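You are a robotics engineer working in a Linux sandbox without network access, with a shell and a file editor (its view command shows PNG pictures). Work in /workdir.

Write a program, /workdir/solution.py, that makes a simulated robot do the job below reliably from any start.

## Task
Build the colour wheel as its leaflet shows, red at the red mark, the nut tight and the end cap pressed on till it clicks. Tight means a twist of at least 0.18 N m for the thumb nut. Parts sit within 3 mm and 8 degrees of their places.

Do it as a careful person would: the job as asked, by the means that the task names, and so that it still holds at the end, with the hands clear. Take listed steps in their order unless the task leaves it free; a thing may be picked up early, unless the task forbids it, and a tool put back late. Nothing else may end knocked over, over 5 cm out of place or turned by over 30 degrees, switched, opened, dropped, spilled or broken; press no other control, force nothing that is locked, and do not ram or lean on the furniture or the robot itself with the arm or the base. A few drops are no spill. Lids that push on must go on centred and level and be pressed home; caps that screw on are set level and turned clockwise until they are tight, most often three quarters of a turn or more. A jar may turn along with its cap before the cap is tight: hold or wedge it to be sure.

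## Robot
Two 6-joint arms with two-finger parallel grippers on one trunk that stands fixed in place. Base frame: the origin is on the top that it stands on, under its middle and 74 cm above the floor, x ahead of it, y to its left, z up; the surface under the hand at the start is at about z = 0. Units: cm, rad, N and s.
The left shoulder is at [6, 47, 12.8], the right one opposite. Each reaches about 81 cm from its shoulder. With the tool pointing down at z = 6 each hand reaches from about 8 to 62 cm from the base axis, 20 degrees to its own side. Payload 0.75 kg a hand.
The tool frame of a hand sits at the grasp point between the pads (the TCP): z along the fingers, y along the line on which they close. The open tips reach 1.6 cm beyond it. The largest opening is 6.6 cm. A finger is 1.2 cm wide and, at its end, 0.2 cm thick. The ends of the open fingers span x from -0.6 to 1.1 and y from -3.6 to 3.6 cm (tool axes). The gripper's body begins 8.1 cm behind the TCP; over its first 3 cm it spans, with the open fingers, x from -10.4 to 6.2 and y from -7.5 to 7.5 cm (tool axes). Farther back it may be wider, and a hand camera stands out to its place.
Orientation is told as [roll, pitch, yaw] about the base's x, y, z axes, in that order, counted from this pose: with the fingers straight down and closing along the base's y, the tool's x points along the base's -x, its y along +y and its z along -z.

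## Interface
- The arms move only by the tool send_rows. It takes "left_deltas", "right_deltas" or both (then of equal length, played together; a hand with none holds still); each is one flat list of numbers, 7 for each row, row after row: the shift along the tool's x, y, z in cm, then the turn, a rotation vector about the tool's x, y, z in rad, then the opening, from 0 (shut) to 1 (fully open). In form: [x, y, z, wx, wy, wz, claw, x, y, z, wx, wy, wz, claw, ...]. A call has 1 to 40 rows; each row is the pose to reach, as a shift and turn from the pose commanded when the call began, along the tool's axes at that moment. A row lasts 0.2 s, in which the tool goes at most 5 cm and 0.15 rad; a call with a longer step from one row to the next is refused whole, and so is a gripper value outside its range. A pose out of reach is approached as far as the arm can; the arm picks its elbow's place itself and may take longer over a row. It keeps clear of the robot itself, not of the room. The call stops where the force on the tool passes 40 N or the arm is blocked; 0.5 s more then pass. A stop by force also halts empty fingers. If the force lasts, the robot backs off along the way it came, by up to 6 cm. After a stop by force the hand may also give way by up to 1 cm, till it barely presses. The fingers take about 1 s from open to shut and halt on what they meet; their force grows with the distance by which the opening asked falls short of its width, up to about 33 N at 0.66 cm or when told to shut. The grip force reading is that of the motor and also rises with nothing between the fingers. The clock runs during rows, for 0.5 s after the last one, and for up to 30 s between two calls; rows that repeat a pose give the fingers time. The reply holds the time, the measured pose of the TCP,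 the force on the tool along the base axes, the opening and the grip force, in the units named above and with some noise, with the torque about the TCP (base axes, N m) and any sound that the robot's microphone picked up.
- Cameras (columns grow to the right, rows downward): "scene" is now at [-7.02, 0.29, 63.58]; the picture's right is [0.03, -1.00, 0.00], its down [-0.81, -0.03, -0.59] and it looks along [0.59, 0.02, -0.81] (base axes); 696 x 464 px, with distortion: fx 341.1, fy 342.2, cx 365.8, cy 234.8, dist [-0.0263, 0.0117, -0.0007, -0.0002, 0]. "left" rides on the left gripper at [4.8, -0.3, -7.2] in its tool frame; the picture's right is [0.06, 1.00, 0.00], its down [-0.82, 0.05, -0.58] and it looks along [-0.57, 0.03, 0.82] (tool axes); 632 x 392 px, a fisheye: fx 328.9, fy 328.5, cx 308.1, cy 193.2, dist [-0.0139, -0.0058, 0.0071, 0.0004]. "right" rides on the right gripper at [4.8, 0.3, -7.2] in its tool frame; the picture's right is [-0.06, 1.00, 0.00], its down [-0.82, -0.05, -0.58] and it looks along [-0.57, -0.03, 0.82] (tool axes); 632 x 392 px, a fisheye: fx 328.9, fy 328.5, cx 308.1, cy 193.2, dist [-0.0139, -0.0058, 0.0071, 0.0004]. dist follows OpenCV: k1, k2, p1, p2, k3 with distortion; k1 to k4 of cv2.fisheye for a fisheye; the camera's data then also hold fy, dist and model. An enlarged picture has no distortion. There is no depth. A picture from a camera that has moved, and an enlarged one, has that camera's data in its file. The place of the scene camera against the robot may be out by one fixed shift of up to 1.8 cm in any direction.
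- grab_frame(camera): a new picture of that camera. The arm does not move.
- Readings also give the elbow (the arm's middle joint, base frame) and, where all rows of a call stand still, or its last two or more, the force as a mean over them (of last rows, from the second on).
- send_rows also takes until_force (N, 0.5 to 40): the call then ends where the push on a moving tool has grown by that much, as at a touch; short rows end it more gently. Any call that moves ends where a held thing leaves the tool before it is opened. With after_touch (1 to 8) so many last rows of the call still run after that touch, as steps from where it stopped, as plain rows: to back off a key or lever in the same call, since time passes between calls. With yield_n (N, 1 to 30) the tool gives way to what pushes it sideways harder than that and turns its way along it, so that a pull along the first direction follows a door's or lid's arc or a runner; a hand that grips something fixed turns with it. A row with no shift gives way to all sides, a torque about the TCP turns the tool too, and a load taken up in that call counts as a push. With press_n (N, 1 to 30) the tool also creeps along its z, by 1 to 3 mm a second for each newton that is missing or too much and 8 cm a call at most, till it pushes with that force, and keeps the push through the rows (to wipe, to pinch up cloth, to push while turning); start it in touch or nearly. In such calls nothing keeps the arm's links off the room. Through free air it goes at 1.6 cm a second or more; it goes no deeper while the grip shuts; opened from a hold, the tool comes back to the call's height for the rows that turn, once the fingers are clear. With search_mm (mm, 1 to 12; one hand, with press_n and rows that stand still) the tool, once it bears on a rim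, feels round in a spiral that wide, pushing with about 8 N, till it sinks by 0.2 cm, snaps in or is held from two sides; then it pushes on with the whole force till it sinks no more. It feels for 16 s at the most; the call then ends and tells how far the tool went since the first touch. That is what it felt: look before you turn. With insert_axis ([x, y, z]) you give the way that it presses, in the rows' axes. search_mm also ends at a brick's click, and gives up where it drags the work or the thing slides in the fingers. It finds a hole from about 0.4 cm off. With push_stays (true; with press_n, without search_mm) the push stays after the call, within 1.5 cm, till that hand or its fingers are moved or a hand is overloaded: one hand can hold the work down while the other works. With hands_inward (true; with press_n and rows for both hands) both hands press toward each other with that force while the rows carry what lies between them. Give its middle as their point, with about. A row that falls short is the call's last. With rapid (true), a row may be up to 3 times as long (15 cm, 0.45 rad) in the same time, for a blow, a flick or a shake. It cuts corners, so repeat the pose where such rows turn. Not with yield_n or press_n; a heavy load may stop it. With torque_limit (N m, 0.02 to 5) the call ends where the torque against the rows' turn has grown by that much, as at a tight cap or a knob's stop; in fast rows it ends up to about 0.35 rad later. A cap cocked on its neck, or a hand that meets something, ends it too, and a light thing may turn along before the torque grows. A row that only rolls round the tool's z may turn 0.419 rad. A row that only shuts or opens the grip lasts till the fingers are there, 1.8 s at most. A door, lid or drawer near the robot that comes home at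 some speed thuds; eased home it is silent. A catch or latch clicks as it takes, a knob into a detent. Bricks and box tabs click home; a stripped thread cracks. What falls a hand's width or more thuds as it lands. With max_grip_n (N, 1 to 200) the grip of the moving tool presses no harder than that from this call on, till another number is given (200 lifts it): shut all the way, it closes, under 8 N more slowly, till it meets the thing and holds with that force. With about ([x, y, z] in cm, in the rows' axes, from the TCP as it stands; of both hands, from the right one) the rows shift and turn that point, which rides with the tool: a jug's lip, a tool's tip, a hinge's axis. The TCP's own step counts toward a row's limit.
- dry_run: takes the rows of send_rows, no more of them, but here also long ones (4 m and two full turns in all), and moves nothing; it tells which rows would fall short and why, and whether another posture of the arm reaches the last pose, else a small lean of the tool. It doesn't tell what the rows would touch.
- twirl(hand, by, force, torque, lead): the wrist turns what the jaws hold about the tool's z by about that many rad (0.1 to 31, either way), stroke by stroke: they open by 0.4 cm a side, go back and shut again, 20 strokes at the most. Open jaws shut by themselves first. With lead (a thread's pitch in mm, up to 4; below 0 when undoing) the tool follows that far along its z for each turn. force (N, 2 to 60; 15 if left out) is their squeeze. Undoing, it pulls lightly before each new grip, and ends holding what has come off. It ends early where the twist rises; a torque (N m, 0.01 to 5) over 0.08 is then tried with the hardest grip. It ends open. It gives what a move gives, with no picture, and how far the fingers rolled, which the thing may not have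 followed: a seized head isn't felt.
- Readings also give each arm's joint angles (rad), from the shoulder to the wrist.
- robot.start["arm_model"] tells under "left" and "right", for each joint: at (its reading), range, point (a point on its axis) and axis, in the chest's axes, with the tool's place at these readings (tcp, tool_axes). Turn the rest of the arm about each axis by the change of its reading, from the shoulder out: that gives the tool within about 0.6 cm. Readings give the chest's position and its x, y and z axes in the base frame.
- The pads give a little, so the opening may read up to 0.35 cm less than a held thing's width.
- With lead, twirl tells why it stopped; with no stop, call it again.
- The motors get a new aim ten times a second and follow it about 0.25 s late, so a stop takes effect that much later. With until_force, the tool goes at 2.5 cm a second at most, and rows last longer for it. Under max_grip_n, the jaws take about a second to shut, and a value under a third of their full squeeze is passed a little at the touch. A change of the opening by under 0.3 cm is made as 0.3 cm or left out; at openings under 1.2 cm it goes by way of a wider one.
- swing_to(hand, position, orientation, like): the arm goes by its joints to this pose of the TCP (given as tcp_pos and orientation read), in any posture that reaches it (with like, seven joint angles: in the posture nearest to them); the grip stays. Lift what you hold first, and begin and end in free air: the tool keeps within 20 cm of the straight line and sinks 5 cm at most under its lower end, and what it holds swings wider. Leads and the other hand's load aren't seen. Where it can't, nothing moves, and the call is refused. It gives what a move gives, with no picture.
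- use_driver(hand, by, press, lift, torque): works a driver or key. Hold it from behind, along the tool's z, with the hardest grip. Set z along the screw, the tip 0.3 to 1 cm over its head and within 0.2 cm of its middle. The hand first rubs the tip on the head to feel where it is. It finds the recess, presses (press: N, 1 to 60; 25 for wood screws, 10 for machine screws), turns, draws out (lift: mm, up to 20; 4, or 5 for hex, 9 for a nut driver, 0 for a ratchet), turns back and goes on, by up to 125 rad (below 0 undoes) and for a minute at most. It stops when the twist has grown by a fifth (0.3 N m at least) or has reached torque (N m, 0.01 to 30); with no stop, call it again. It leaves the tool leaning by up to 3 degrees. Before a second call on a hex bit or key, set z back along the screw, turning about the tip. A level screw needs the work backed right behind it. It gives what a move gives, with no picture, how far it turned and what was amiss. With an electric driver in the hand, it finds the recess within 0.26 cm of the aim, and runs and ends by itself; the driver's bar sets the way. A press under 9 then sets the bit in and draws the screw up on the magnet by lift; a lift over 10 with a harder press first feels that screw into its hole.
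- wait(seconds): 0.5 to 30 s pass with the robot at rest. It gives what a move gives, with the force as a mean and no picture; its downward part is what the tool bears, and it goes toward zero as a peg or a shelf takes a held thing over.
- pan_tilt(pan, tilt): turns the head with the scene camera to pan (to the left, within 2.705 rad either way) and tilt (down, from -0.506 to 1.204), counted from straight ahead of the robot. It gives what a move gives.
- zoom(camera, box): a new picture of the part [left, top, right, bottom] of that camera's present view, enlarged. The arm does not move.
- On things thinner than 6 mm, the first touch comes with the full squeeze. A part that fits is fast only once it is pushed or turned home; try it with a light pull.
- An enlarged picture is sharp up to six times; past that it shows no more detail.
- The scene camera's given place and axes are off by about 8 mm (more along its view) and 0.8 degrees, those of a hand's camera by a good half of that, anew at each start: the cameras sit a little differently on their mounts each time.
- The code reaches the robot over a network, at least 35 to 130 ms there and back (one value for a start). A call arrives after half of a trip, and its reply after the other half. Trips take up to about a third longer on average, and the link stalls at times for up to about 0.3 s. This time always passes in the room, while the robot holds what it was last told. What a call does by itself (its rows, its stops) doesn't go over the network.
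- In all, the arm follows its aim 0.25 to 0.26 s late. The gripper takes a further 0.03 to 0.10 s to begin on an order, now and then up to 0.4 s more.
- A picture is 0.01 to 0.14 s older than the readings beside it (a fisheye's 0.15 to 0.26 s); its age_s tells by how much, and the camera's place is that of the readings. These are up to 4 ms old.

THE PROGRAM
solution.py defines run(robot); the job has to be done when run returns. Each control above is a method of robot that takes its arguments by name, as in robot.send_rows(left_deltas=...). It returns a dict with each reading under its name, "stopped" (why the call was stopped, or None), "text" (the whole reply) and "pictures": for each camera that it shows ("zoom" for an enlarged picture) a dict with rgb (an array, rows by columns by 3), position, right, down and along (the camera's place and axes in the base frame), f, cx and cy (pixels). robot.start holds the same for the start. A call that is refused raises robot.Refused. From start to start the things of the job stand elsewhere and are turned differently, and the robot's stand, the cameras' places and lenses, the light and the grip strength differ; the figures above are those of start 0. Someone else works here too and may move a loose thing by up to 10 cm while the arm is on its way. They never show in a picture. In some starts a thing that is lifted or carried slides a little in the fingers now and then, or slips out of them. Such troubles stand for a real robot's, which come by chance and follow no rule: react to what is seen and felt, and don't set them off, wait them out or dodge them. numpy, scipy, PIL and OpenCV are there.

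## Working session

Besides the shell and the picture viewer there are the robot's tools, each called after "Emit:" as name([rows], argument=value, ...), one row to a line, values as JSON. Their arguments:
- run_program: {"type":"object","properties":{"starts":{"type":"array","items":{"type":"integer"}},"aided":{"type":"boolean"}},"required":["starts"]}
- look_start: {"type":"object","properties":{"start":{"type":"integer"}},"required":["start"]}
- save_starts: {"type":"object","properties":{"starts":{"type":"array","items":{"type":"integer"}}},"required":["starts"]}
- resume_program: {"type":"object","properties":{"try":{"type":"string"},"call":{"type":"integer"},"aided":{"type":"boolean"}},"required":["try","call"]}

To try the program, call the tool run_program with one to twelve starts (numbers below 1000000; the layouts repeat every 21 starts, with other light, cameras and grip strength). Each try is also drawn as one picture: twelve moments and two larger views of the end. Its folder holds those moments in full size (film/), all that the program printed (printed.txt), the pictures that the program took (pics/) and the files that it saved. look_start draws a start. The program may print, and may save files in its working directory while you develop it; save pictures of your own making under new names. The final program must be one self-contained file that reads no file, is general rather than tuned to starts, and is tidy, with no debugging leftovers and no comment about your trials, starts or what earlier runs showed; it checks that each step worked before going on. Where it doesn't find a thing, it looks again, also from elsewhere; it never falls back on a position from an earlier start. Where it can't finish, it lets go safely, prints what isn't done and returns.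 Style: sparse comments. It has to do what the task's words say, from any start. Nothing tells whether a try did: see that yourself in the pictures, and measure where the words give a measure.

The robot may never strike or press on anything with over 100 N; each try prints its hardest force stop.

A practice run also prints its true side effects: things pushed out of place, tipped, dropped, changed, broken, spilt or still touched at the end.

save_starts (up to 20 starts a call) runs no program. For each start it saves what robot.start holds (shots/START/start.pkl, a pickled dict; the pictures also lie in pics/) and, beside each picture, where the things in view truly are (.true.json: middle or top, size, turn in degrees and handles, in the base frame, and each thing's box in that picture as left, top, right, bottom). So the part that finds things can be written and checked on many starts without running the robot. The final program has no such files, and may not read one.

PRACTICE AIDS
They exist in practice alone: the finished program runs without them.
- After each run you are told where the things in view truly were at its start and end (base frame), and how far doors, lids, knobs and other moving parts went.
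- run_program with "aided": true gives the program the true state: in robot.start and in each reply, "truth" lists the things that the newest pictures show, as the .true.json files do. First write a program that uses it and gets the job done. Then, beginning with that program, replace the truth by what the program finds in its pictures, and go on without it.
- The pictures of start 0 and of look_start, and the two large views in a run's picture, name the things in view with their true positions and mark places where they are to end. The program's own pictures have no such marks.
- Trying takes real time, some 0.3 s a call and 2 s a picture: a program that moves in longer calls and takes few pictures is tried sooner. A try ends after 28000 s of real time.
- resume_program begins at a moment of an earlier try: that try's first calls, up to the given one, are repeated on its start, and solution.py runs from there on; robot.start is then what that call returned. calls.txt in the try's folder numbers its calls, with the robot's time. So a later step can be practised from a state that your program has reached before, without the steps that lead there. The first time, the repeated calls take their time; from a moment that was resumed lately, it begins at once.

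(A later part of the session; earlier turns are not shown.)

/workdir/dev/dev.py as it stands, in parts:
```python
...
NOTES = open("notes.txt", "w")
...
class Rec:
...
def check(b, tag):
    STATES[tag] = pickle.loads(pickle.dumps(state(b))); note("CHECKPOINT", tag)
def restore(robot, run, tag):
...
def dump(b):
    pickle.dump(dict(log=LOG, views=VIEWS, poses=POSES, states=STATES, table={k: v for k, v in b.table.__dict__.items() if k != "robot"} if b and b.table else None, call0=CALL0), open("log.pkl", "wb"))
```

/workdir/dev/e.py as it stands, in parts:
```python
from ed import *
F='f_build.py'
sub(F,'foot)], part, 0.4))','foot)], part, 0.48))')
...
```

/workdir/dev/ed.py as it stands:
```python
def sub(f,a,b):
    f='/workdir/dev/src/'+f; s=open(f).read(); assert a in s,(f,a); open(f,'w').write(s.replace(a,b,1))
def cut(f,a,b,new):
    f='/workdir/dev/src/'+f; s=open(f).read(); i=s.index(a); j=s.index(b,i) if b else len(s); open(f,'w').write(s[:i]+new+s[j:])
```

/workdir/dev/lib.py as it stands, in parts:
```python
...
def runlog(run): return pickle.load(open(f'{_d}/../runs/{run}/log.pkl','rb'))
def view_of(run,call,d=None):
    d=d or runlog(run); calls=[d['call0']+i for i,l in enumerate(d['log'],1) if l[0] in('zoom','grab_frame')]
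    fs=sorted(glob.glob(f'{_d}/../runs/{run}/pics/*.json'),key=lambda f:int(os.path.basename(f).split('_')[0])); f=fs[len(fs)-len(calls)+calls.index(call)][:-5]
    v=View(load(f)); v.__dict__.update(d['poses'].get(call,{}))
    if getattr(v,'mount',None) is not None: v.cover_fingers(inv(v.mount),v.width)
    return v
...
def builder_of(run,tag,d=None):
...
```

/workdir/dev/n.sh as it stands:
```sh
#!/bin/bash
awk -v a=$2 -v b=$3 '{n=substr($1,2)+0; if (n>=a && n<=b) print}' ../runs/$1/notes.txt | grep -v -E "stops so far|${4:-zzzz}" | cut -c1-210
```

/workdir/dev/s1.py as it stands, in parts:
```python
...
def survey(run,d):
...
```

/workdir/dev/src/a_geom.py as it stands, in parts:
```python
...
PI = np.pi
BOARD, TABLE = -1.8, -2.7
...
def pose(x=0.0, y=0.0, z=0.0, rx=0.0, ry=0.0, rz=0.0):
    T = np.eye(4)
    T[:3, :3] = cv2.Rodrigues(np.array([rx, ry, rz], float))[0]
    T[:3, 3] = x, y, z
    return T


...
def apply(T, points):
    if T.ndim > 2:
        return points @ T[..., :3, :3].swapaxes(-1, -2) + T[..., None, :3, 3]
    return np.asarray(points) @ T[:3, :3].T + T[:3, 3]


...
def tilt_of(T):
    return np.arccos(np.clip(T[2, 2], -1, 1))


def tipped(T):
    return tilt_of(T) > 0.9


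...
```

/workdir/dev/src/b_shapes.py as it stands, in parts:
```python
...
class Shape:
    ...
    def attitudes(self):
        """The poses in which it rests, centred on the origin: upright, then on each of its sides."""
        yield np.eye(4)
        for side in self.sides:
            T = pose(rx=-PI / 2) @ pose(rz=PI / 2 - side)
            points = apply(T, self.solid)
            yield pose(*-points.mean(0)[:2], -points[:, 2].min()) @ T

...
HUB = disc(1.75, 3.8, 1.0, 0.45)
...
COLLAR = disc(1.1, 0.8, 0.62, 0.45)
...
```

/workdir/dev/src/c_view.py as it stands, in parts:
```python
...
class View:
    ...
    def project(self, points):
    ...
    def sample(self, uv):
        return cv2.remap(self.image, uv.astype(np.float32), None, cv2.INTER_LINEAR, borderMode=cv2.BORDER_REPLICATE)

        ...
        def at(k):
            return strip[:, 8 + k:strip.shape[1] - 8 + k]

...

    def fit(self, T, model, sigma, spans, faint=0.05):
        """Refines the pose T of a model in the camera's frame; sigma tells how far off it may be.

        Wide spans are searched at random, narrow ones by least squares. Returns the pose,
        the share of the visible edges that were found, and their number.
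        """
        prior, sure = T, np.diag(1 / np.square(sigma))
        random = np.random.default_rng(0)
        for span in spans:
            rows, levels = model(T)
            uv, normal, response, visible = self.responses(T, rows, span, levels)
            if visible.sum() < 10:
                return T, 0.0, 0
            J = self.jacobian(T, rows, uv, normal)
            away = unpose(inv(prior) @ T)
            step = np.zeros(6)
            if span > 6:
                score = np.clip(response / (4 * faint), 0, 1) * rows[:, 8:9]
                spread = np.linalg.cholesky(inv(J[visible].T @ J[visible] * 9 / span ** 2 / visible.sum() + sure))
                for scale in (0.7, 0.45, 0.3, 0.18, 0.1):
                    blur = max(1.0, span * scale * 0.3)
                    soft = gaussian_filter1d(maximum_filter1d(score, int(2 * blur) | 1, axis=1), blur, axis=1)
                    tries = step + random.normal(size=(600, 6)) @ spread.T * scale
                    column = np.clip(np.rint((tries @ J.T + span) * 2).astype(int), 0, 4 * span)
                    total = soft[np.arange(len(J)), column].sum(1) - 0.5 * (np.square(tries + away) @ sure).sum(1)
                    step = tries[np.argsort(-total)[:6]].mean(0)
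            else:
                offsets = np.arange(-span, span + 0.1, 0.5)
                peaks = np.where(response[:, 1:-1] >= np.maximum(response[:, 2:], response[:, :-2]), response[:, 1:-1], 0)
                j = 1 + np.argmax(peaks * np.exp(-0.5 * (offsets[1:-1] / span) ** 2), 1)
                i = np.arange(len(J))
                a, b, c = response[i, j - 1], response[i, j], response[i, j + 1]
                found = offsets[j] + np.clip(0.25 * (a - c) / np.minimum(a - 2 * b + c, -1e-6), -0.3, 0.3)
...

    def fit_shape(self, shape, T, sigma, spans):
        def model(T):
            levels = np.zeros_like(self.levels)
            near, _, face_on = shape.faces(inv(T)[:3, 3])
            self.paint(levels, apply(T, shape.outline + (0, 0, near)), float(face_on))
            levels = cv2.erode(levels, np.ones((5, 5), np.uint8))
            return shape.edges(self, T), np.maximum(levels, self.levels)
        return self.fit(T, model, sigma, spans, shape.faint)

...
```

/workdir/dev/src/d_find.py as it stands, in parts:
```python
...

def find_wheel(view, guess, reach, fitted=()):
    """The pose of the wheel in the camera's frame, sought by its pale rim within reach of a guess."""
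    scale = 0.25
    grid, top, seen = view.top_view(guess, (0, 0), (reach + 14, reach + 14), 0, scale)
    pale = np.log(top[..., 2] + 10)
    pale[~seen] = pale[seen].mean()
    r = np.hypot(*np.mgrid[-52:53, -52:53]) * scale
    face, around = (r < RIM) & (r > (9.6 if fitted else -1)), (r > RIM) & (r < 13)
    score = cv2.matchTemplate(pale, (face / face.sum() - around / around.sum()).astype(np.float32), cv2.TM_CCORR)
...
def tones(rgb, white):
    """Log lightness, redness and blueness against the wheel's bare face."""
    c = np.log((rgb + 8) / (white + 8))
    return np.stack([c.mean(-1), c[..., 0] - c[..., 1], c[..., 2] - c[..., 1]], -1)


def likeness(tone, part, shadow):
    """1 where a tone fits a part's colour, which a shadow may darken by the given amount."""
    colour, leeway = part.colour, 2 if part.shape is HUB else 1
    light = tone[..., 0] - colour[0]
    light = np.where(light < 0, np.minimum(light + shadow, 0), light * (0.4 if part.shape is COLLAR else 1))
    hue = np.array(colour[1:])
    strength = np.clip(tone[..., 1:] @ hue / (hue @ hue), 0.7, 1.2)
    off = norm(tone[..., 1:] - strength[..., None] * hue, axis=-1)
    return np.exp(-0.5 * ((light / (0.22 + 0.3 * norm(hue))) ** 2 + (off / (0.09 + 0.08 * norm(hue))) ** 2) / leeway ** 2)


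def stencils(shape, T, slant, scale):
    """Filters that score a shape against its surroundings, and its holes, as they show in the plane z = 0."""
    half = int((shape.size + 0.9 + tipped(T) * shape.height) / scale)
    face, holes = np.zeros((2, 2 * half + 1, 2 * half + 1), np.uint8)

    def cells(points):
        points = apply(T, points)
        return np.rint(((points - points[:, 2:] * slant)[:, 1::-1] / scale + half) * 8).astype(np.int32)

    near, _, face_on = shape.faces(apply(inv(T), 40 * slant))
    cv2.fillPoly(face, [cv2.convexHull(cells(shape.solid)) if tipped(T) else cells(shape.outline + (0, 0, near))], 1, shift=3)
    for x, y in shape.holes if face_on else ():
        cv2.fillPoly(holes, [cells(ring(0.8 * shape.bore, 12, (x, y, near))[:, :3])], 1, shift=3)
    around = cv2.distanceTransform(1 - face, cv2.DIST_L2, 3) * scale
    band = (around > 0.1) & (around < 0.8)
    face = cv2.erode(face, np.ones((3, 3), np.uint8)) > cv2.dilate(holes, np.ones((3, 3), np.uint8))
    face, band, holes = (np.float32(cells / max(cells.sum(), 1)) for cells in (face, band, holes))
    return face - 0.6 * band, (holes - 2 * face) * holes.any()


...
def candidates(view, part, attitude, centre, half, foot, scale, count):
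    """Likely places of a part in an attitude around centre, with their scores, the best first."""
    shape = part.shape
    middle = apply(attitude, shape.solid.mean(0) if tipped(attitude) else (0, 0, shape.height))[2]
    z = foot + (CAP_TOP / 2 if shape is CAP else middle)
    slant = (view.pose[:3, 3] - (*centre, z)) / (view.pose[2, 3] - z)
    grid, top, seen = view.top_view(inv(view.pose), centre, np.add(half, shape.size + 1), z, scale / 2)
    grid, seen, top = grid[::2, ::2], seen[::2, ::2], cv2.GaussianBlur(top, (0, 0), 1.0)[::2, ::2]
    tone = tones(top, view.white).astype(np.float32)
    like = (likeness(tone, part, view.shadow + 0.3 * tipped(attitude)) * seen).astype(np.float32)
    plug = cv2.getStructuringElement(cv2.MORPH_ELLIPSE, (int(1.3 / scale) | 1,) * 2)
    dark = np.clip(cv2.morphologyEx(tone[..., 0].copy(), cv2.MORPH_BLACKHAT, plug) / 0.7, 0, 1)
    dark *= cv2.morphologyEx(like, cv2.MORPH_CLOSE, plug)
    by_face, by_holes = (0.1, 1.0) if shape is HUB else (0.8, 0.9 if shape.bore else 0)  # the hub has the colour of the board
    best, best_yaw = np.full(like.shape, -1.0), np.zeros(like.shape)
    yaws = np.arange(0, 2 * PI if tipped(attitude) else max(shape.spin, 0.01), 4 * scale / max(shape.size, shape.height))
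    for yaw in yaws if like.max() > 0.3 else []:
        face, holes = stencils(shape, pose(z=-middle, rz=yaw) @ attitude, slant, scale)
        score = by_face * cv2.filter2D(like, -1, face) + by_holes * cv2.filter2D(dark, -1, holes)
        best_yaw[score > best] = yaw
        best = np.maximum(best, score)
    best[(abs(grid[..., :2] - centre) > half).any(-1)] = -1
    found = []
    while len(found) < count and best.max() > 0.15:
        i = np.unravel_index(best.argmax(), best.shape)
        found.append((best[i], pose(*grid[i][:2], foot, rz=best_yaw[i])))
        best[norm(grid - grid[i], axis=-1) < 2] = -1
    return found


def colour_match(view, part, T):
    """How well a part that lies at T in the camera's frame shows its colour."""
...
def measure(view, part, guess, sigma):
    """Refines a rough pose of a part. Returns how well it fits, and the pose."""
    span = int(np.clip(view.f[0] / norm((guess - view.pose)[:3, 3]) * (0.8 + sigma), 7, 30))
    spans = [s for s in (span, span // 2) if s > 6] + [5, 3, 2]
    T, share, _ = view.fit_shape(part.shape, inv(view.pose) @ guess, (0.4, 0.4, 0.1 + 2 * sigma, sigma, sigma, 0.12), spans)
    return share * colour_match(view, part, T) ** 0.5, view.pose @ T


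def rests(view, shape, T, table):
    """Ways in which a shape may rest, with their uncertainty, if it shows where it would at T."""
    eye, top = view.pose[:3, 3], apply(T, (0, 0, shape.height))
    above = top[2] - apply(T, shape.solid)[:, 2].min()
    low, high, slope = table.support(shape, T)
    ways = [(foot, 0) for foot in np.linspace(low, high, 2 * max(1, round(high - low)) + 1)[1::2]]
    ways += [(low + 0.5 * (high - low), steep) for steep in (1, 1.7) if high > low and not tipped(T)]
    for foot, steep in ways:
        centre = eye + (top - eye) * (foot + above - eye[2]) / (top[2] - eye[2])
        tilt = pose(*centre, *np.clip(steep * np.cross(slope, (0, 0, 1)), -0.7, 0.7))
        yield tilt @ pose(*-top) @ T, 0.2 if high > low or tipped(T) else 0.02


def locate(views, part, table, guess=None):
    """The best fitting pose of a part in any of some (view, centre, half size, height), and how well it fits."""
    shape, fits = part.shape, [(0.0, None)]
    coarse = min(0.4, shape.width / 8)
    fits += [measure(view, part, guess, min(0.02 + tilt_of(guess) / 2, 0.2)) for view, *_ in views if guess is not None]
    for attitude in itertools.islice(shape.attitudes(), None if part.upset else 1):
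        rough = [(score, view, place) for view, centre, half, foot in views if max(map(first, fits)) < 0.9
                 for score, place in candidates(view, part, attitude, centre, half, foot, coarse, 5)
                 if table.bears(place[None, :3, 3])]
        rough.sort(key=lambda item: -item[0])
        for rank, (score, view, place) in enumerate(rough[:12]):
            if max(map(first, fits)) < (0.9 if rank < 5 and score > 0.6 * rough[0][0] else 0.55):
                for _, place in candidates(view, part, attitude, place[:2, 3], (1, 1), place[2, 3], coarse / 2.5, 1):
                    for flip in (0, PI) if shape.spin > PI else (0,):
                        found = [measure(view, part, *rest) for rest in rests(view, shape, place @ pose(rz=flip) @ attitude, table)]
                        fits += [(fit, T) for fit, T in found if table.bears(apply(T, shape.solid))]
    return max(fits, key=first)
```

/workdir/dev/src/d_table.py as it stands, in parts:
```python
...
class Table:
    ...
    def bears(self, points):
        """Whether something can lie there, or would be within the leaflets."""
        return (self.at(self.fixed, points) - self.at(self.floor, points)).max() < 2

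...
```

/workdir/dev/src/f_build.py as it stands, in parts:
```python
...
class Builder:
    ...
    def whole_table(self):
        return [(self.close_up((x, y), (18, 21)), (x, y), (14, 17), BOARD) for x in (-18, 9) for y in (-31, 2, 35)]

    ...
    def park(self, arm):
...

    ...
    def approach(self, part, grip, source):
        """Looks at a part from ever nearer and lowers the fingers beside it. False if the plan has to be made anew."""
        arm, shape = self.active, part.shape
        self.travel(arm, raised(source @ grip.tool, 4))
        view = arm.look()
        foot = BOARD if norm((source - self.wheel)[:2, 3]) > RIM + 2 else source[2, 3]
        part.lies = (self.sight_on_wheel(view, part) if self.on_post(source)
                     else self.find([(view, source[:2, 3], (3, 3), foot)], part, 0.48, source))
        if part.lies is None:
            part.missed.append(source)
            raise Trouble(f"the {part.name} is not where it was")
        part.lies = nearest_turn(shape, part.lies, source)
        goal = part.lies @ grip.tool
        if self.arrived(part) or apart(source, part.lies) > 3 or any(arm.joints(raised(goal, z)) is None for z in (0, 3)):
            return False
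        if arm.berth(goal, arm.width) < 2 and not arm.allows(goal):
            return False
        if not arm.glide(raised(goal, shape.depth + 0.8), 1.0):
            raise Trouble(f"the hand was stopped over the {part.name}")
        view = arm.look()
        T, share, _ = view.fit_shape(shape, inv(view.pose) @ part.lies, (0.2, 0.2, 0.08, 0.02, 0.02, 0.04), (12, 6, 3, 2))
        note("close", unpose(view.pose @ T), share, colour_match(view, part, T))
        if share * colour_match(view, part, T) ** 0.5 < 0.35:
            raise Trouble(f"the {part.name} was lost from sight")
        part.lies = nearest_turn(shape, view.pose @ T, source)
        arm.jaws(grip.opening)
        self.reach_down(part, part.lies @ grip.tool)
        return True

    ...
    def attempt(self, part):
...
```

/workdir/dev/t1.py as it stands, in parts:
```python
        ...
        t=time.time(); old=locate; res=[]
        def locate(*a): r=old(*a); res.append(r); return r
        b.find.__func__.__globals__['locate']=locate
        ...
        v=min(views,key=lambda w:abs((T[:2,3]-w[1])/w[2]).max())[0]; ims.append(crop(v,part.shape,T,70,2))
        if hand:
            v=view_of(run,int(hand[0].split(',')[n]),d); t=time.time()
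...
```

View /tmp/a.png

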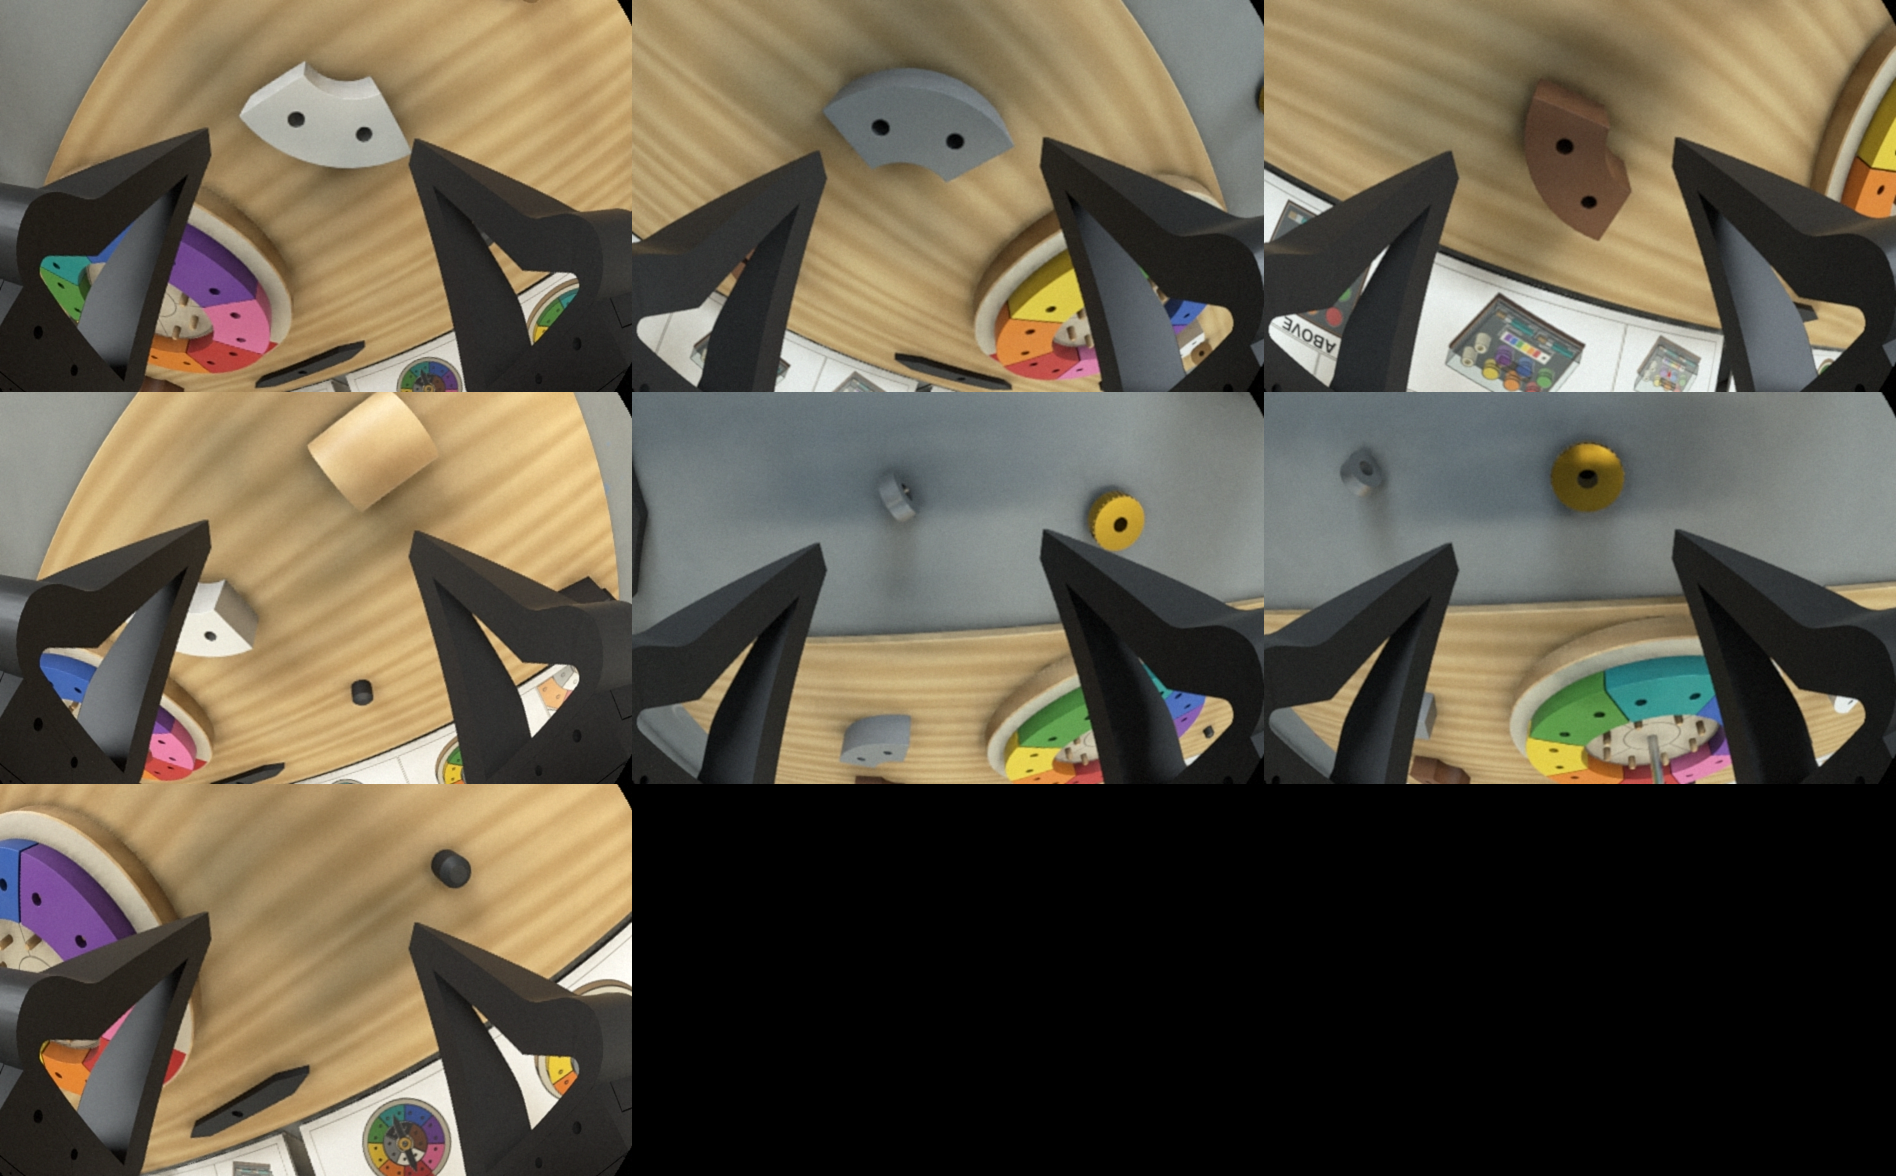

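```bash
cd /workdir/dev && export OMP_NUM_THREADS=1 OPENBLAS_NUM_THREADS=1 && python - <<'E'
from ed import *
sub('c_view.py',"def fit(self, T, model, sigma, spans, faint=0.05):","def fit(self, T, model, sigma, spans, faint=0.05, axes=np.eye(3)):")
sub('c_view.py',"sigma tells how far off it may be.","sigma tells how far off it may be along some axes.")
sub('c_view.py',"""        prior, sure = T, np.diag(1 / np.square(sigma))
""","""        prior, weights = T, np.kron(np.eye(2), axes) / np.reshape(sigma, (6, 1))
        sure = weights.T @ weights
""")
sub('c_view.py',"- 0.5 * (np.square(tries + away) @ sure).sum(1)","- 0.5 * np.square((tries + away) @ weights.T).sum(1)")
sub('c_view.py',"def fit_shape(self, shape, T, sigma, spans):","def fit_shape(self, shape, T, sigma, spans, axes=np.eye(3)):")
sub('c_view.py',"return self.fit(T, model, sigma, spans, shape.faint)","return self.fit(T, model, sigma, spans, shape.faint, axes)")
sub('d_find.py',"""    T, share, _ = view.fit_shape(part.shape, inv(view.pose) @ guess, (0.4, 0.4, 0.1 + 2 * sigma, sigma, sigma, 0.12), spans)
""","""    sigma = 0.4, 0.4, 0.1 + 2 * sigma, sigma, sigma, 0.12
    T, share, _ = view.fit_shape(part.shape, inv(view.pose) @ guess, sigma, spans, guess[:3, :3])
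""")
sub('d_find.py',"0.2 if high > low or tipped(T) else 0.02","0.2 if high > low else 0.02 + 0.04 * tipped(T)")
sub('d_find.py',"min(0.02 + tilt_of(guess) / 2, 0.2)","0.1 if tipped(guess) else 0.02 + tilt_of(guess) / 2")
sub('f_build.py',"""        T, share, _ = view.fit_shape(shape, inv(view.pose) @ part.lies, (0.2, 0.2, 0.08, 0.02, 0.02, 0.04), (12, 6, 3, 2))
""","""        sigma = 0.2, 0.2, 0.08, 0.02, 0.02, 0.04
        T, share, _ = view.fit_shape(shape, inv(view.pose) @ part.lies, sigma, (12, 6, 3, 2), part.lies[:3, :3])
""")
sub('d_table.py',"self.at(self.floor, points)).max() < 2","self.at(self.floor, points)).mean() < 0.35")
sub('d_find.py','''def stencils(''','''def grain(image, floor):
    """The direction of the edges at each pixel as a vector of the doubled angle, shorter where they are faint."""
    x, y = np.gradient(np.atleast_3d(image), axis=(0, 1))
    return np.dstack([(x * x - y * y).sum(-1), 2 * (x * y).sum(-1)]) / ((x * x + y * y).sum(-1, keepdims=True) + floor ** 2)


def stencils(''')
sub('d_find.py','Filters that score a shape against its surroundings, and its holes, as they show in the plane z = 0.','Filters for the face of a shape against its surroundings, its holes and its outline, as they show at z = 0.')
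sub('d_find.py',"""    around = cv2.distanceTransform""","""    outline = grain(cv2.GaussianBlur(np.float32(face > holes), (0, 0), 0.7), 0.3)
    around = cv2.distanceTransform""")
sub('d_find.py',"(holes - 2 * face) * holes.any()","(holes - 2 * face) * holes.any(), outline / norm(outline, axis=-1).sum()")
sub('d_find.py',"""    grid, seen, top = grid[::2, ::2], seen[::2, ::2], cv2.GaussianBlur(top, (0, 0), 1.0)[::2, ::2]
""","""    lines = grain(cv2.GaussianBlur(np.log(top + 20), (0, 0), 0.7), 0.04) * seen[..., None]
    grid, seen, top, lines = grid[::2, ::2], seen[::2, ::2], *(cv2.GaussianBlur(x, (0, 0), 1.0)[::2, ::2] for x in (top, lines))
""")
sub('d_find.py',"        face, holes = stencils(","        face, holes, outline = stencils(")
sub('d_find.py',"""        best_yaw[score > best] = yaw
""","""        score += BY_OUTLINE * sum(cv2.filter2D(lines[..., k], -1, outline[..., k]) for k in (0, 1))
        best_yaw[score > best] = yaw
""")
sub('d_find.py',"def find_wheel","BY_OUTLINE = 1.0\n\n\ndef find_wheel")
E
sed -i 's/^        if hand:/        if hand and norm(T[:2,3]-d["states"]["tipped"].get("at",{}).get(i,T[:2,3]))<9:/; s/; print(.   hand %.2f.%fit,T2/\n            if T2 is None: print("   hand none"); continue\n            print("   hand %.2f"%fit,T2/' t1.py
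python t1.py 026_start16:7:301:8 028_start8:tipped:431:8,12,14,15,16:434,447,452,455,460
```

```text
026_start16 white block 0.95 (array([15.089, 19.485, -0.355]), np.float64(89.0)) 17.1s
028_start8 white block 0.93 (array([-1.427, 18.292, -1.813]), np.float64(0.0)) 3.2s
   hand 0.96 [-1.439 18.283 -1.845] 0.0 0.0s
028_start8 hub 0.92 (array([-2.27 , 29.131, -0.08 ]), np.float64(90.0)) 3.6s
   hand 0.97 [-2.264 29.147 -0.128] 90.0 0.0s
   plans 10 1.2s
      1.9 left 3.5 pick tilt 24.0 put tilt 35.0 part 31.0 [-2.  28.  -1.8]
      1.9 left 3.5 pick tilt 33.0 put tilt 26.0 part 31.0 [-2.  28.  -1.8]
028_start8 collar 0.37 (array([-20.429, -14.995,  -2.693]), np.float64(0.0)) 5.7s
   hand 0.36 [-20.596 -15.694  -1.616] 96.0 1.9s
   plans 10 1.4s
      2.4 right 2.2 pick tilt 23.0 put tilt 20.0 part 46.0 [-20.  -17.   -2.7]
      2.6 right 2.2 pick tilt 18.0 put tilt 29.0 part 46.0 [-20.  -17.   -2.7]
028_start8 thumb nut 0.61 (array([-18.768,  -4.28 ,  -2.692]), np.float64(0.0)) 0.8s
   hand 0.80 [-18.744  -4.28   -2.679] 0.0 0.4s
028_start8 end cap 0.67 (array([10.809, 21.099, -1.723]), np.float64(0.0)) 3.6s
   hand 0.84 [10.822 21.09  -1.754] 0.0 0.9s
```

```bash
cd /workdir/dev && export OMP_NUM_THREADS=1 && cat > /tmp/c.py <<'E'
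import sys; sys.path.insert(0,'/workdir/dev')
from lib import *
b=builder_of('028_start8','tipped'); part=b.parts[14]
for call,foot in ((426,BOARD),(427,BOARD),(452,BOARD),(455,BOARD)):
    v=view_of('028_start8',call); 
    for A in COLLAR.attitudes():
        for sc,P in candidates(v,part,A,np.array((-20.4,-15.)),(3,3),foot,0.11,1):
            for T,s in rests(v,COLLAR,P@A,b.table):
                f,T=measure(v,part,T,s); Tc=inv(v.pose)@T
                uv=v.project(apply(Tc,np.multiply.outer((0.68,0.85),COLLAR.outline)+(0,0,0.4)))
                print(call,round(sc,2),round(f,2),T[:3,3],np.degrees(tilt_of(T)).round(),colour_match(v,part,Tc),np.median(tones(v.sample(uv),v.white),(0,1)))
E
python /tmp/c.py
```

```text
426 0.42 0.35 [-20.53  -15.02   -2.684] 0.0 0.4723017554868836 [-0.489 -0.07   0.118]
426 0.79 0.63 [-20.318 -15.411  -1.584] 90.0 0.47564168662835665 [-0.518 -0.072  0.119]
427 0.39 0.34 [-20.536 -15.037  -2.686] 0.0 0.4427693957673407 [-0.576 -0.068  0.117]
427 0.76 0.64 [-20.317 -15.409  -1.586] 90.0 0.48660216939306716 [-0.591 -0.072  0.117]
452 0.37 0.37 [-20.326 -14.954  -2.683] 0.0 0.39454229410558916 [-0.755 -0.1    0.131]
452 0.67 0.38 [-20.58  -15.697  -1.621] 96.0 0.38802881260808864 [-0.589 -0.091  0.127]
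455 0.44 0.25 [-20.596 -14.799  -2.722] 0.0 0.35731049267740067 [-0.846 -0.095  0.121]
455 0.64 0.57 [-20.246 -15.409  -1.637] 90.0 0.4718230615185251 [-0.849 -0.086  0.116]
```

View /tmp/a.png

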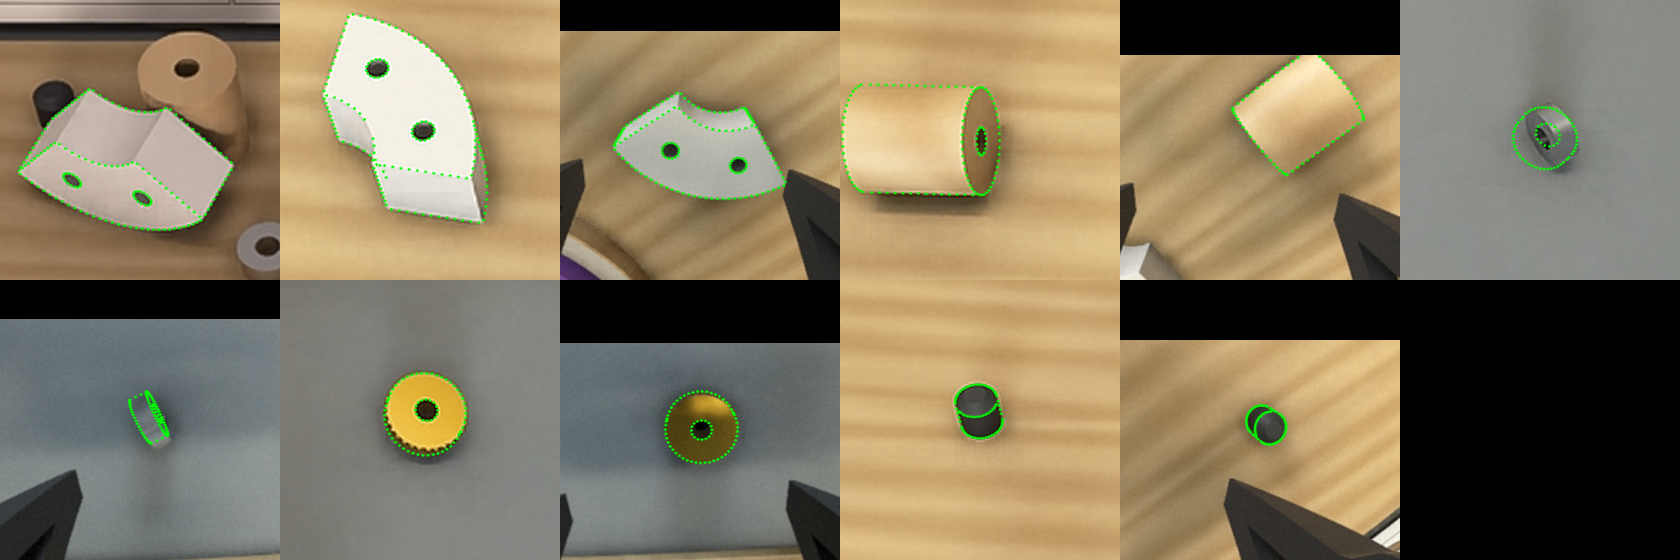

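```bash
cd /workdir/dev && export OMP_NUM_THREADS=1 OPENBLAS_NUM_THREADS=1 && python - <<'E'
from ed import *
cut('d_find.py',"def locate(",None,'''def measure_near(view, part, attitude, place, scale, table):
    """The fits of a part in an attitude near a rough place."""
    shape, fits = part.shape, []
    for _, place in candidates(view, part, attitude, place[:2, 3], (1.3, 1.3), place[2, 3], scale, 1):
        for flip in (0, PI) if shape.spin > PI else (0,):
            fits += [measure(view, part, *rest) for rest in rests(view, shape, place @ pose(rz=flip) @ attitude, table)]
    return [(fit, T) for fit, T in fits if table.bears(apply(T, shape.solid))]


def locate(views, part, table, guess=None):
    """The best fitting pose of a part in any of some (view, centre, half size, height), and how well it fits."""
    coarse, attitudes = min(0.4, part.shape.width / 8), list(part.shape.attitudes())[:None if part.upset else 1]
    fits = [(0.0, None)] + [measure(view, part, guess, 0.1 if tipped(guess) else 0.02 + tilt_of(guess) / 2)
                            for view, *_ in views if guess is not None]
    for looks in attitudes[:2]:
        rough = [(score, view, place) for view, centre, half, foot in views if max(map(first, fits)) < 0.8
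                 for score, place in candidates(view, part, looks, centre, half, foot, coarse, 5) if table.bears(place[:3, 3])]
        rough.sort(key=lambda item: -item[0])
        for (rank, (score, view, place)), attitude in itertools.product(enumerate(rough[:12]), attitudes):
            if max(map(first, fits)) < (0.9 if rank < 5 and score > 0.6 * rough[0][0] else 0.55):
                fits += measure_near(view, part, attitude, place, coarse / 2.5, table)
    return max(fits, key=first)
''')
sub('d_find.py',"2 if part.shape is HUB else 1\n","{HUB: 2, COLLAR: 1.5}.get(part.shape, 1)\n")
E
python t1.py 026_start16:7:301:8 028_start8:tipped:431:12,14,15,16:447,455,455,460; cat s1.py
cat > x2.py <<'E'
def run(robot):
    b = restore(Rec(robot), "028_start8", "tipped")
    try:
        for p in b.parts: p.upset = p.lies is None
        b.survey([p for p in b.parts[8:] if p.lies is None], b.whole_table())
        for i in (12, 14):
            b.attempt(b.parts[i]); check(b, i)
        b.park(b.active); b.whole_table()
    except Exception:
        traceback.print_exc(file=NOTES)
    dump(b); NOTES.flush()
E
./build.sh x2.py
```

```text
026_start16 white block 0.95 (array([15.084, 19.483, -0.35 ]), np.float64(89.0)) 35.8s
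028_start8 hub 0.92 (array([-2.268, 29.133, -0.083]), np.float64(90.0)) 6.4s
   hand 0.97 [-2.264 29.147 -0.128] 90.0 0.0s
   plans 10 1.5s
      1.9 left 3.5 pick tilt 24.0 put tilt 35.0 part 31.0 [-2.  28.  -1.8]
      1.9 left 3.5 pick tilt 33.0 put tilt 26.0 part 31.0 [-2.  28.  -1.8]
028_start8 collar 0.76 (array([-20.318, -15.412,  -1.585]), np.float64(90.0)) 5.7s
   hand 0.70 [-20.595 -14.702  -1.643] 90.0 0.9s
   plans 11 1.2s
      2.5 right 2.2 pick tilt 25.0 put tilt 20.0 part 46.0 [-20.  -14.   -2.7]
      2.5 right 2.2 pick tilt 22.0 put tilt 29.0 part 46.0 [-20.  -14.   -2.7]
028_start8 thumb nut 0.61 (array([-18.769,  -4.279,  -2.69 ]), np.float64(0.0)) 1.2s
   hand 0.80 [-18.747  -4.279  -2.674] 0.0 0.0s
028_start8 end cap 0.67 (array([10.174, 20.916, -1.034]), np.float64(91.0)) 4.4s
   hand 0.84 [10.821 21.09  -1.754] 0.0 0.8s
# offline: survey and hover detection on recorded runs
from lib import *
import re,time
def truth(run):
    s=int(run.split('start')[1])%21
    W=pose(32.2,.3 if s in (0,4,9,13) else -4.7,2.7)
    try: tr={t['name']:t for t in json.load(open(f'../shots/{s}/pics/000_scene.true.json'))['things']}
    except OSError: return {}
    out={}
    for p in leaflet():
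        t=[t for n,t in tr.items() if p.name.split()[0] in n.split()]
        if t: out[p.name]=apply(inv(W),t[0]['centre'])
    return out
def survey(run,d):
    st=d['states']['ready']; b=Builder.__new__(Builder); b.__dict__.update(st['b']); b.parts=leaflet(); b.placed=[]; b.table=table_of(d)
    calls=[i for i,l in enumerate(d['log'][:st['call']],1) if l[0]=='zoom'][-6:]; it=iter(calls)
    b.close_up=lambda *a:view_of(run,next(it),d)
    import lib; fits={}; old=lib.locate
    def loc(views,part,table,g=None):
        r=old(views,part,table); fits[part.name]=r[0]; return r
    lib.locate=loc; b.survey(b.parts,b.whole_table()); lib.locate=old
    tr=truth(run); msg=''
    for p in b.parts:
        e=None if p.lies is None or p.name not in tr else norm(apply(p.lies,(0,0,p.shape.height/2))[:2]-tr[p.name][:2])
        if p.lies is None or fits[p.name]<0.72 or (e or 0)>0.8: msg+=f' {p.name.split()[0]}:{fits[p.name]:.2f}'+(f'/e{e:.1f}' if e is not None else '' if p.lies is None else f'@{p.lies[0,3]:.0f},{p.lies[1,3]:.0f}')
    return msg
def hovers(run,d,only):
    parts={p.name:p for p in leaflet()}; table=table_of(d); msg=''; src=None
    for l in open(f'../runs/{run}/notes.txt'):
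        m=re.match(r'#(\d+) plan (\D+) [\d.]+ \w+ \[[^]]*\] \[([^]]*)\]',l)
        if m: src=np.array(m[3].split(),float)
        m=re.match(r'#(\d+) (?:hover|found) (\D+) ([\d.]+)',l)
        if m and src is not None and d['log'][int(m[1])-1-d['call0']][1].get('camera') in ('left','right') and (not only or m[2] in only):
            v=view_of(run,int(m[1]),d); table.surface=table.heights([(WHEEL,np.eye(4))],0,table.floor); fit,T=locate([(v,src[:2],(3,3),BOARD)],parts[m[2]],table,pose(*src[:3],*np.radians(src[3:])))
            if only or fit<0.7: msg+=f' #{m[1]} {m[2].split()[0]}:{m[3]}>{fit:.2f}'+(f'/d{norm(T[:2,3]-src[:2]):.1f}' if T is not None else '')
    return msg
if __name__=='__main__':
    mode=sys.argv[1]
    for run in sys.argv[2:]:
        run=os.path.basename(run); d=runlog(run)
        if 'ready' not in d['states']: continue
        print(run, survey(run,d) if mode=='s' else hovers(run,d,[] if mode=='h' else mode.split(',')),flush=True)
```

Emit:
resume_program(try="028_start8", call=462)

```text
start 8: the program ran to its end; ended at 919 s after 56 calls; force stops 0; side effects: none; picture: runs/029_start8/film.png
truly, at the start (base frame, cm): red colour block middle [21.2, -31.5, 1.7], turned -66.0 degrees; orange colour block middle [33.5, -40.7, 1.7], turned -100.0 degrees; yellow colour block middle [18.9, 22.4, 1.4], turned 2.0 degrees; green colour block middle [33.5, 19.3, 1.7], turned -80.0 degrees; teal colour block middle [33.5, -28.7, 1.7], turned -82.0 degrees; blue colour block middle [19.5, 30.1, 1.4], turned 10.0 degrees; purple colour block middle [21.8, -39.7, 1.7], turned 171.0 degrees; pink colour block middle [33.6, 32.7, 1.7], turned -11.0 degrees; white shade block middle [43.5, 11.3, 2.3], turned -83.0 degrees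; grey shade block middle [44.3, -36.7, 2.3], turned -67.0 degrees; black shade block middle [48.5, 33.9, 2.3], turned -151.0 degrees; brown shade block middle [41.9, -26.7, 2.3], turned -83.0 degrees; wooden hub middle [48.7, 9.8, 2.8], turned -90.0 degrees; pointer middle [49.2, -4.7, 1.3], turned -87.0 degrees; steel collar middle [49.1, -16.8, 1.3], turned -97.0 degrees; thumb nut middle [51.0, -27.0, 1.6], turned 155.0 degrees
truly, at the end (base frame, cm): red colour block middle [39.6, -4.6, 3.5], turned -89.0 degrees; orange colour block middle [37.5, -9.7, 3.5], turned -133.0 degrees; yellow colour block middle [32.5, -12.0, 3.5], turned -178.0 degrees; green colour block middle [27.3, -9.9, 3.5], turned 137.0 degrees; teal colour block middle [25.1, -4.9, 3.5], turned 91.0 degrees; blue colour block middle [27.1, 0.2, 3.5], turned 46.0 degrees; purple colour block middle [32.2, 2.5, 3.5], turned 1.0 degrees; pink colour block middle [37.3, 0.5, 3.5], turned -44.0 degrees; white shade block middle [30.6, 13.8, 2.3], turned -144.0 degrees; grey shade block middle [30.8, -24.4, 2.3], turned 118.0 degrees; black shade block middle [48.5, 33.9, 2.3], turned -151.0 degrees; brown shade block middle [44.0, -26.5, 2.3], turned -133.0 degrees; wooden hub middle [30.2, 23.1, 2.8], turned -99.0 degrees; pointer middle [49.2, -4.7, 1.3], turned -87.0 degrees; steel collar middle [12.1, -21.7, 0.4], turned -141.0 degrees; thumb nut middle [13.4, -9.0, 0.7], turned -168.0 degrees
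```

```bash
cd /workdir/dev && ./n.sh 029_start8 0 9999 "miss"
```

```text
#468 found white block 0.94 [  -1.43   18.29   -1.81    0.34   -0.29 -143.92]
#468 found grey block 0.73 [ -1.69 -19.9   -1.81  -0.66  -0.39 118.24]
#468 found brown block 0.95 [  12.03  -22.05   -1.83    0.58   -0.9  -132.91]
#468 found hub 0.9 [ -2.27  29.13  -0.08 -89.97   0.73  -0.24]
#468 found collar 0.77 [-20.32 -15.41  -1.58 -88.39 -20.23  20.19]
#468 found thumb nut 0.62 [-18.77  -4.28  -2.69   0.03  -0.01   0.26]
#468 found end cap 0.67 [10.81 21.1  -1.72 -0.14  0.16 -0.12]
#469 plan hub 1.86 left [  0.97   0.     3.36  97.89   0.   151.05] [ -2.27  29.13  -0.08 -69.86 -68.74 -69.52] [ -2.   28.   -1.8   0.    0.  135. ] set_down 9.07
#469 way [0, 1] [0] 1
#471 TEXT hardest press of base, trunk or arm so far: 40 N
#472 found hub 0.89 [ -2.28  29.03  -0.17 -69.68 -69.46 -70.  ]
#473 TEXT hardest press of base, trunk or arm so far: 40 N
#474 close [ -2.25  29.01  -0.14 -70.05 -68.72 -69.53] 0.94 0.99
#475 TEXT hardest press of base, trunk or arm so far: 40 N
#476 TEXT hardest press of base, trunk or arm so far: 40 N
#477 TEXT hardest press of base, trunk or arm so far: 40 N
#478 TEXT hardest press of base, trunk or arm so far: 40 N
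#478 at grip [ 0.05 -0.04  0.03  0.08  0.05  0.17] 2.6
#479 TEXT hardest press of base, trunk or arm so far: 40 N
#479 width 3.39 26.1
#480 TEXT hardest press of base, trunk or arm so far: 40 N
#480 way [0, 5, 19, 1] [0, 0, 0] 47
#482 TEXT hardest press of base, trunk or arm so far: 40 N
#483 hold [-0.09 -0.06  0.13 -0.14  0.07  0.23] 1.0 54
#484 TEXT hardest press of base, trunk or arm so far: 40 N
#485 TEXT hardest press of base, trunk or arm so far: 40 N
#485 set down [-0.3  -0.04  0.02 -0.13  0.38  0.39] 5.4
#486 TEXT hardest press of base, trunk or arm so far: 40 N
#487 TEXT hardest press of base, trunk or arm so far: 40 N
#488 TEXT hardest press of base, trunk or arm so far: 40 N
#488 CHECKPOINT 12
#488 way [0, 1] [0] 1
#490 TEXT hardest press of base, trunk or arm so far: 40 N
#491 plan collar 2.47 right [ 1.22  0.    0.7   0.   65.89  0.  ] [-20.66 -14.69  -1.58  90.98 -41.7   77.17] [-20.  -17.   -2.7   0.    0.  -30. ] set_down 9.52
#491 way [0, 16, 1] [0, 0] 9
#493 TEXT hardest press of base, trunk or arm so far: 40 N
#494 found collar 0.61 [-20.68 -14.78  -1.63  91.63 -41.69  77.4 ]
#495 TEXT hardest press of base, trunk or arm so far: 40 N
#496 close [-20.69 -14.8   -1.64  91.75 -41.48  77.36] 0.84 0.59
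#497 TEXT hardest press of base, trunk or arm so far: 40 N
#498 TEXT hardest press of base, trunk or arm so far: 40 N
#499 TEXT hardest press of base, trunk or arm so far: 40 N
#500 TEXT hardest press of base, trunk or arm so far: 40 N
#500 at grip [ 0.04  0.01 -0.06 -0.12  0.05  0.12] 9.6
#501 TEXT hardest press of base, trunk or arm so far: 40 N
#501 width 2.02 25.6
#502 TEXT hardest press of base, trunk or arm so far: 40 N
#502 way [0, 7, 18, 1] [0, 0, 0] 40
#504 TEXT hardest press of base, trunk or arm so far: 40 N
#505 hold [ 0.1  -0.09 -0.02 -0.63  1.47 -0.  ] 0.89 54
#506 TEXT hardest press of base, trunk or arm so far: 40 N
#507 TEXT hardest press of base, trunk or arm so far: 40 N
#507 set down [ 0.06 -0.02 -0.04 -0.35  1.65  0.14] 9.6
#508 TEXT hardest press of base, trunk or arm so far: 40 N
#509 TEXT hardest press of base, trunk or arm so far: 40 N
#510 TEXT hardest press of base, trunk or arm so far: 40 N
#510 CHECKPOINT 14
#510 way [0, 1] [0] 1
#512 TEXT hardest press of base, trunk or arm so far: 40 N
```

```bash
cd /workdir/dev && for r in ../runs/02[0-9]*; do echo $r $(grep -m1 "hardest press" $r/notes.txt) $(grep "hardest press" $r/notes.txt | tail -1 | grep -o "[0-9]* N"); done | grep hardest; ./n.sh 028_start8 322 336 "miss"; sed -i 's/stops so far|/stops so far|hardest press|/' n.sh; python - <<'E'
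from lib import *
d=runlog('028_start8')
for c in (325,326,327,328):
    l=d['log'][c-1-d['call0']]; print(c,l[0],l[2]['text'][:700].replace('\n',' | '))
E
```

```text
../runs/028_start8 #328 TEXT hardest press of base, trunk or arm so far: 40 N 40 N
../runs/029_start8 #471 TEXT hardest press of base, trunk or arm so far: 40 N 40 N
#322 TIPPING grey block [ -1.85 -20.     2.44 -42.33 -73.07 101.64] 1.79
#326 plan brown block 3.12 right [0.3 0.  3.3 0.  0.  0. ] [ 10.02 -22.01  -1.81   0.38  -0.94 -83.2 ] [-0.    3.76  0.   -0.   -0.    0.  ] fit 22.05
#326 way [0, 3, 1] [0, 0] 17
#328 STOP stopped in row 7 (right hand): the arm was blocked (upper arm on something outside); the commanded pose is now the measured one
#328 TEXT the right upper arm leant on something, up to 40 N
#328 TEXT hardest press of base, trunk or arm so far: 40 N
#328 TROUBLE the right hand was stopped on its way
#329 TEXT hardest press of base, trunk or arm so far: 40 N
#330 plan brown block 3.12 right [0.3 0.  3.3 0.  0.  0. ] [ 10.02 -22.01  -1.81   0.38  -0.94 -83.2 ] [-0.    3.76  0.   -0.   -0.    0.  ] fit 22.05
#330 way [0, 1] [0] 1
#332 TEXT hardest press of base, trunk or arm so far: 40 N
#333 TEXT hardest press of base, trunk or arm so far: 40 N
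#334 found brown block 0.84 [ 10.03 -22.    -1.87   0.04   0.43 -83.17]
#335 TEXT hardest press of base, trunk or arm so far: 40 N
#336 close [ 10.04 -22.03  -1.88  -0.15   0.17 -83.12] 0.78 0.98
325 send_rows t: 576.4 | left_tcp_pos: [27.83, 47.57, 24.54] | left_orientation: [0.022, 0.01, 0.098] | left_ft_force: [1.5, 0.0, 0.4] | left_wrist_torque: [-0.02, 0.02, 0.03] | left_width: 5.54 | left_grip_force: 0.0 | left_joint angles: [-0.007, -0.456, 0.0, 1.955, -0.021, 1.655, 0.087] | left_elbow: [-1.81, 46.91, 42.4] | right_tcp_pos: [26.62, -28.78, 11.58] | right_orientation: [1.262, 0.024, -1.087] | right_ft_force: [-1.6, 0.3, -5.8] | right_wrist_torque: [0.08, -0.1, -0.04] | right_width: 5.54 | right_grip_force: 0.1 | right_joint angles: [1.176, -0.412, 0.0, 2.969, -2.21, 0.848, -2.028] | right_elbow: [3.5, -53.0, 42.69] | right joints allow a turn about the tool's z of: [5.061, -1.047] | chest position: [0.01, -0.0, 12.79] | chest a
326 dry_run every row is in reach
327 dry_run every row is in reach
328 send_rows t: 578.6 | left_tcp_pos: [27.83, 47.57, 24.55] | left_orientation: [0.022, 0.01, 0.098] | left_ft_force: [1.6, 0.5, -0.4] | left_wrist_torque: [-0.03, 0.05, 0.02] | left_width: 5.54 | left_grip_force: 0.1 | left_joint angles: [-0.007, -0.456, 0.0, 1.955, -0.021, 1.655, 0.087] | left_elbow: [-1.81, 46.91, 42.4] | right_tcp_pos: [26.66, -29.05, 14.01] | right_orientation: [1.255, 0.017, -1.105] | right_ft_force: [-0.3, -1.6, 2.2] | right_wrist_torque: [-0.06, 0.14, 0.09] | right_width: 6.55 | right_grip_force: 0.1 | right_joint angles: [1.187, -0.579, 0.0, 2.923, -1.993, 0.75, -2.311] | right_elbow: [1.71, -57.61, 41.2] | right joints allow a turn about the tool's z of: [5.236, -0.698] | the right upper arm leant on something, u
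```

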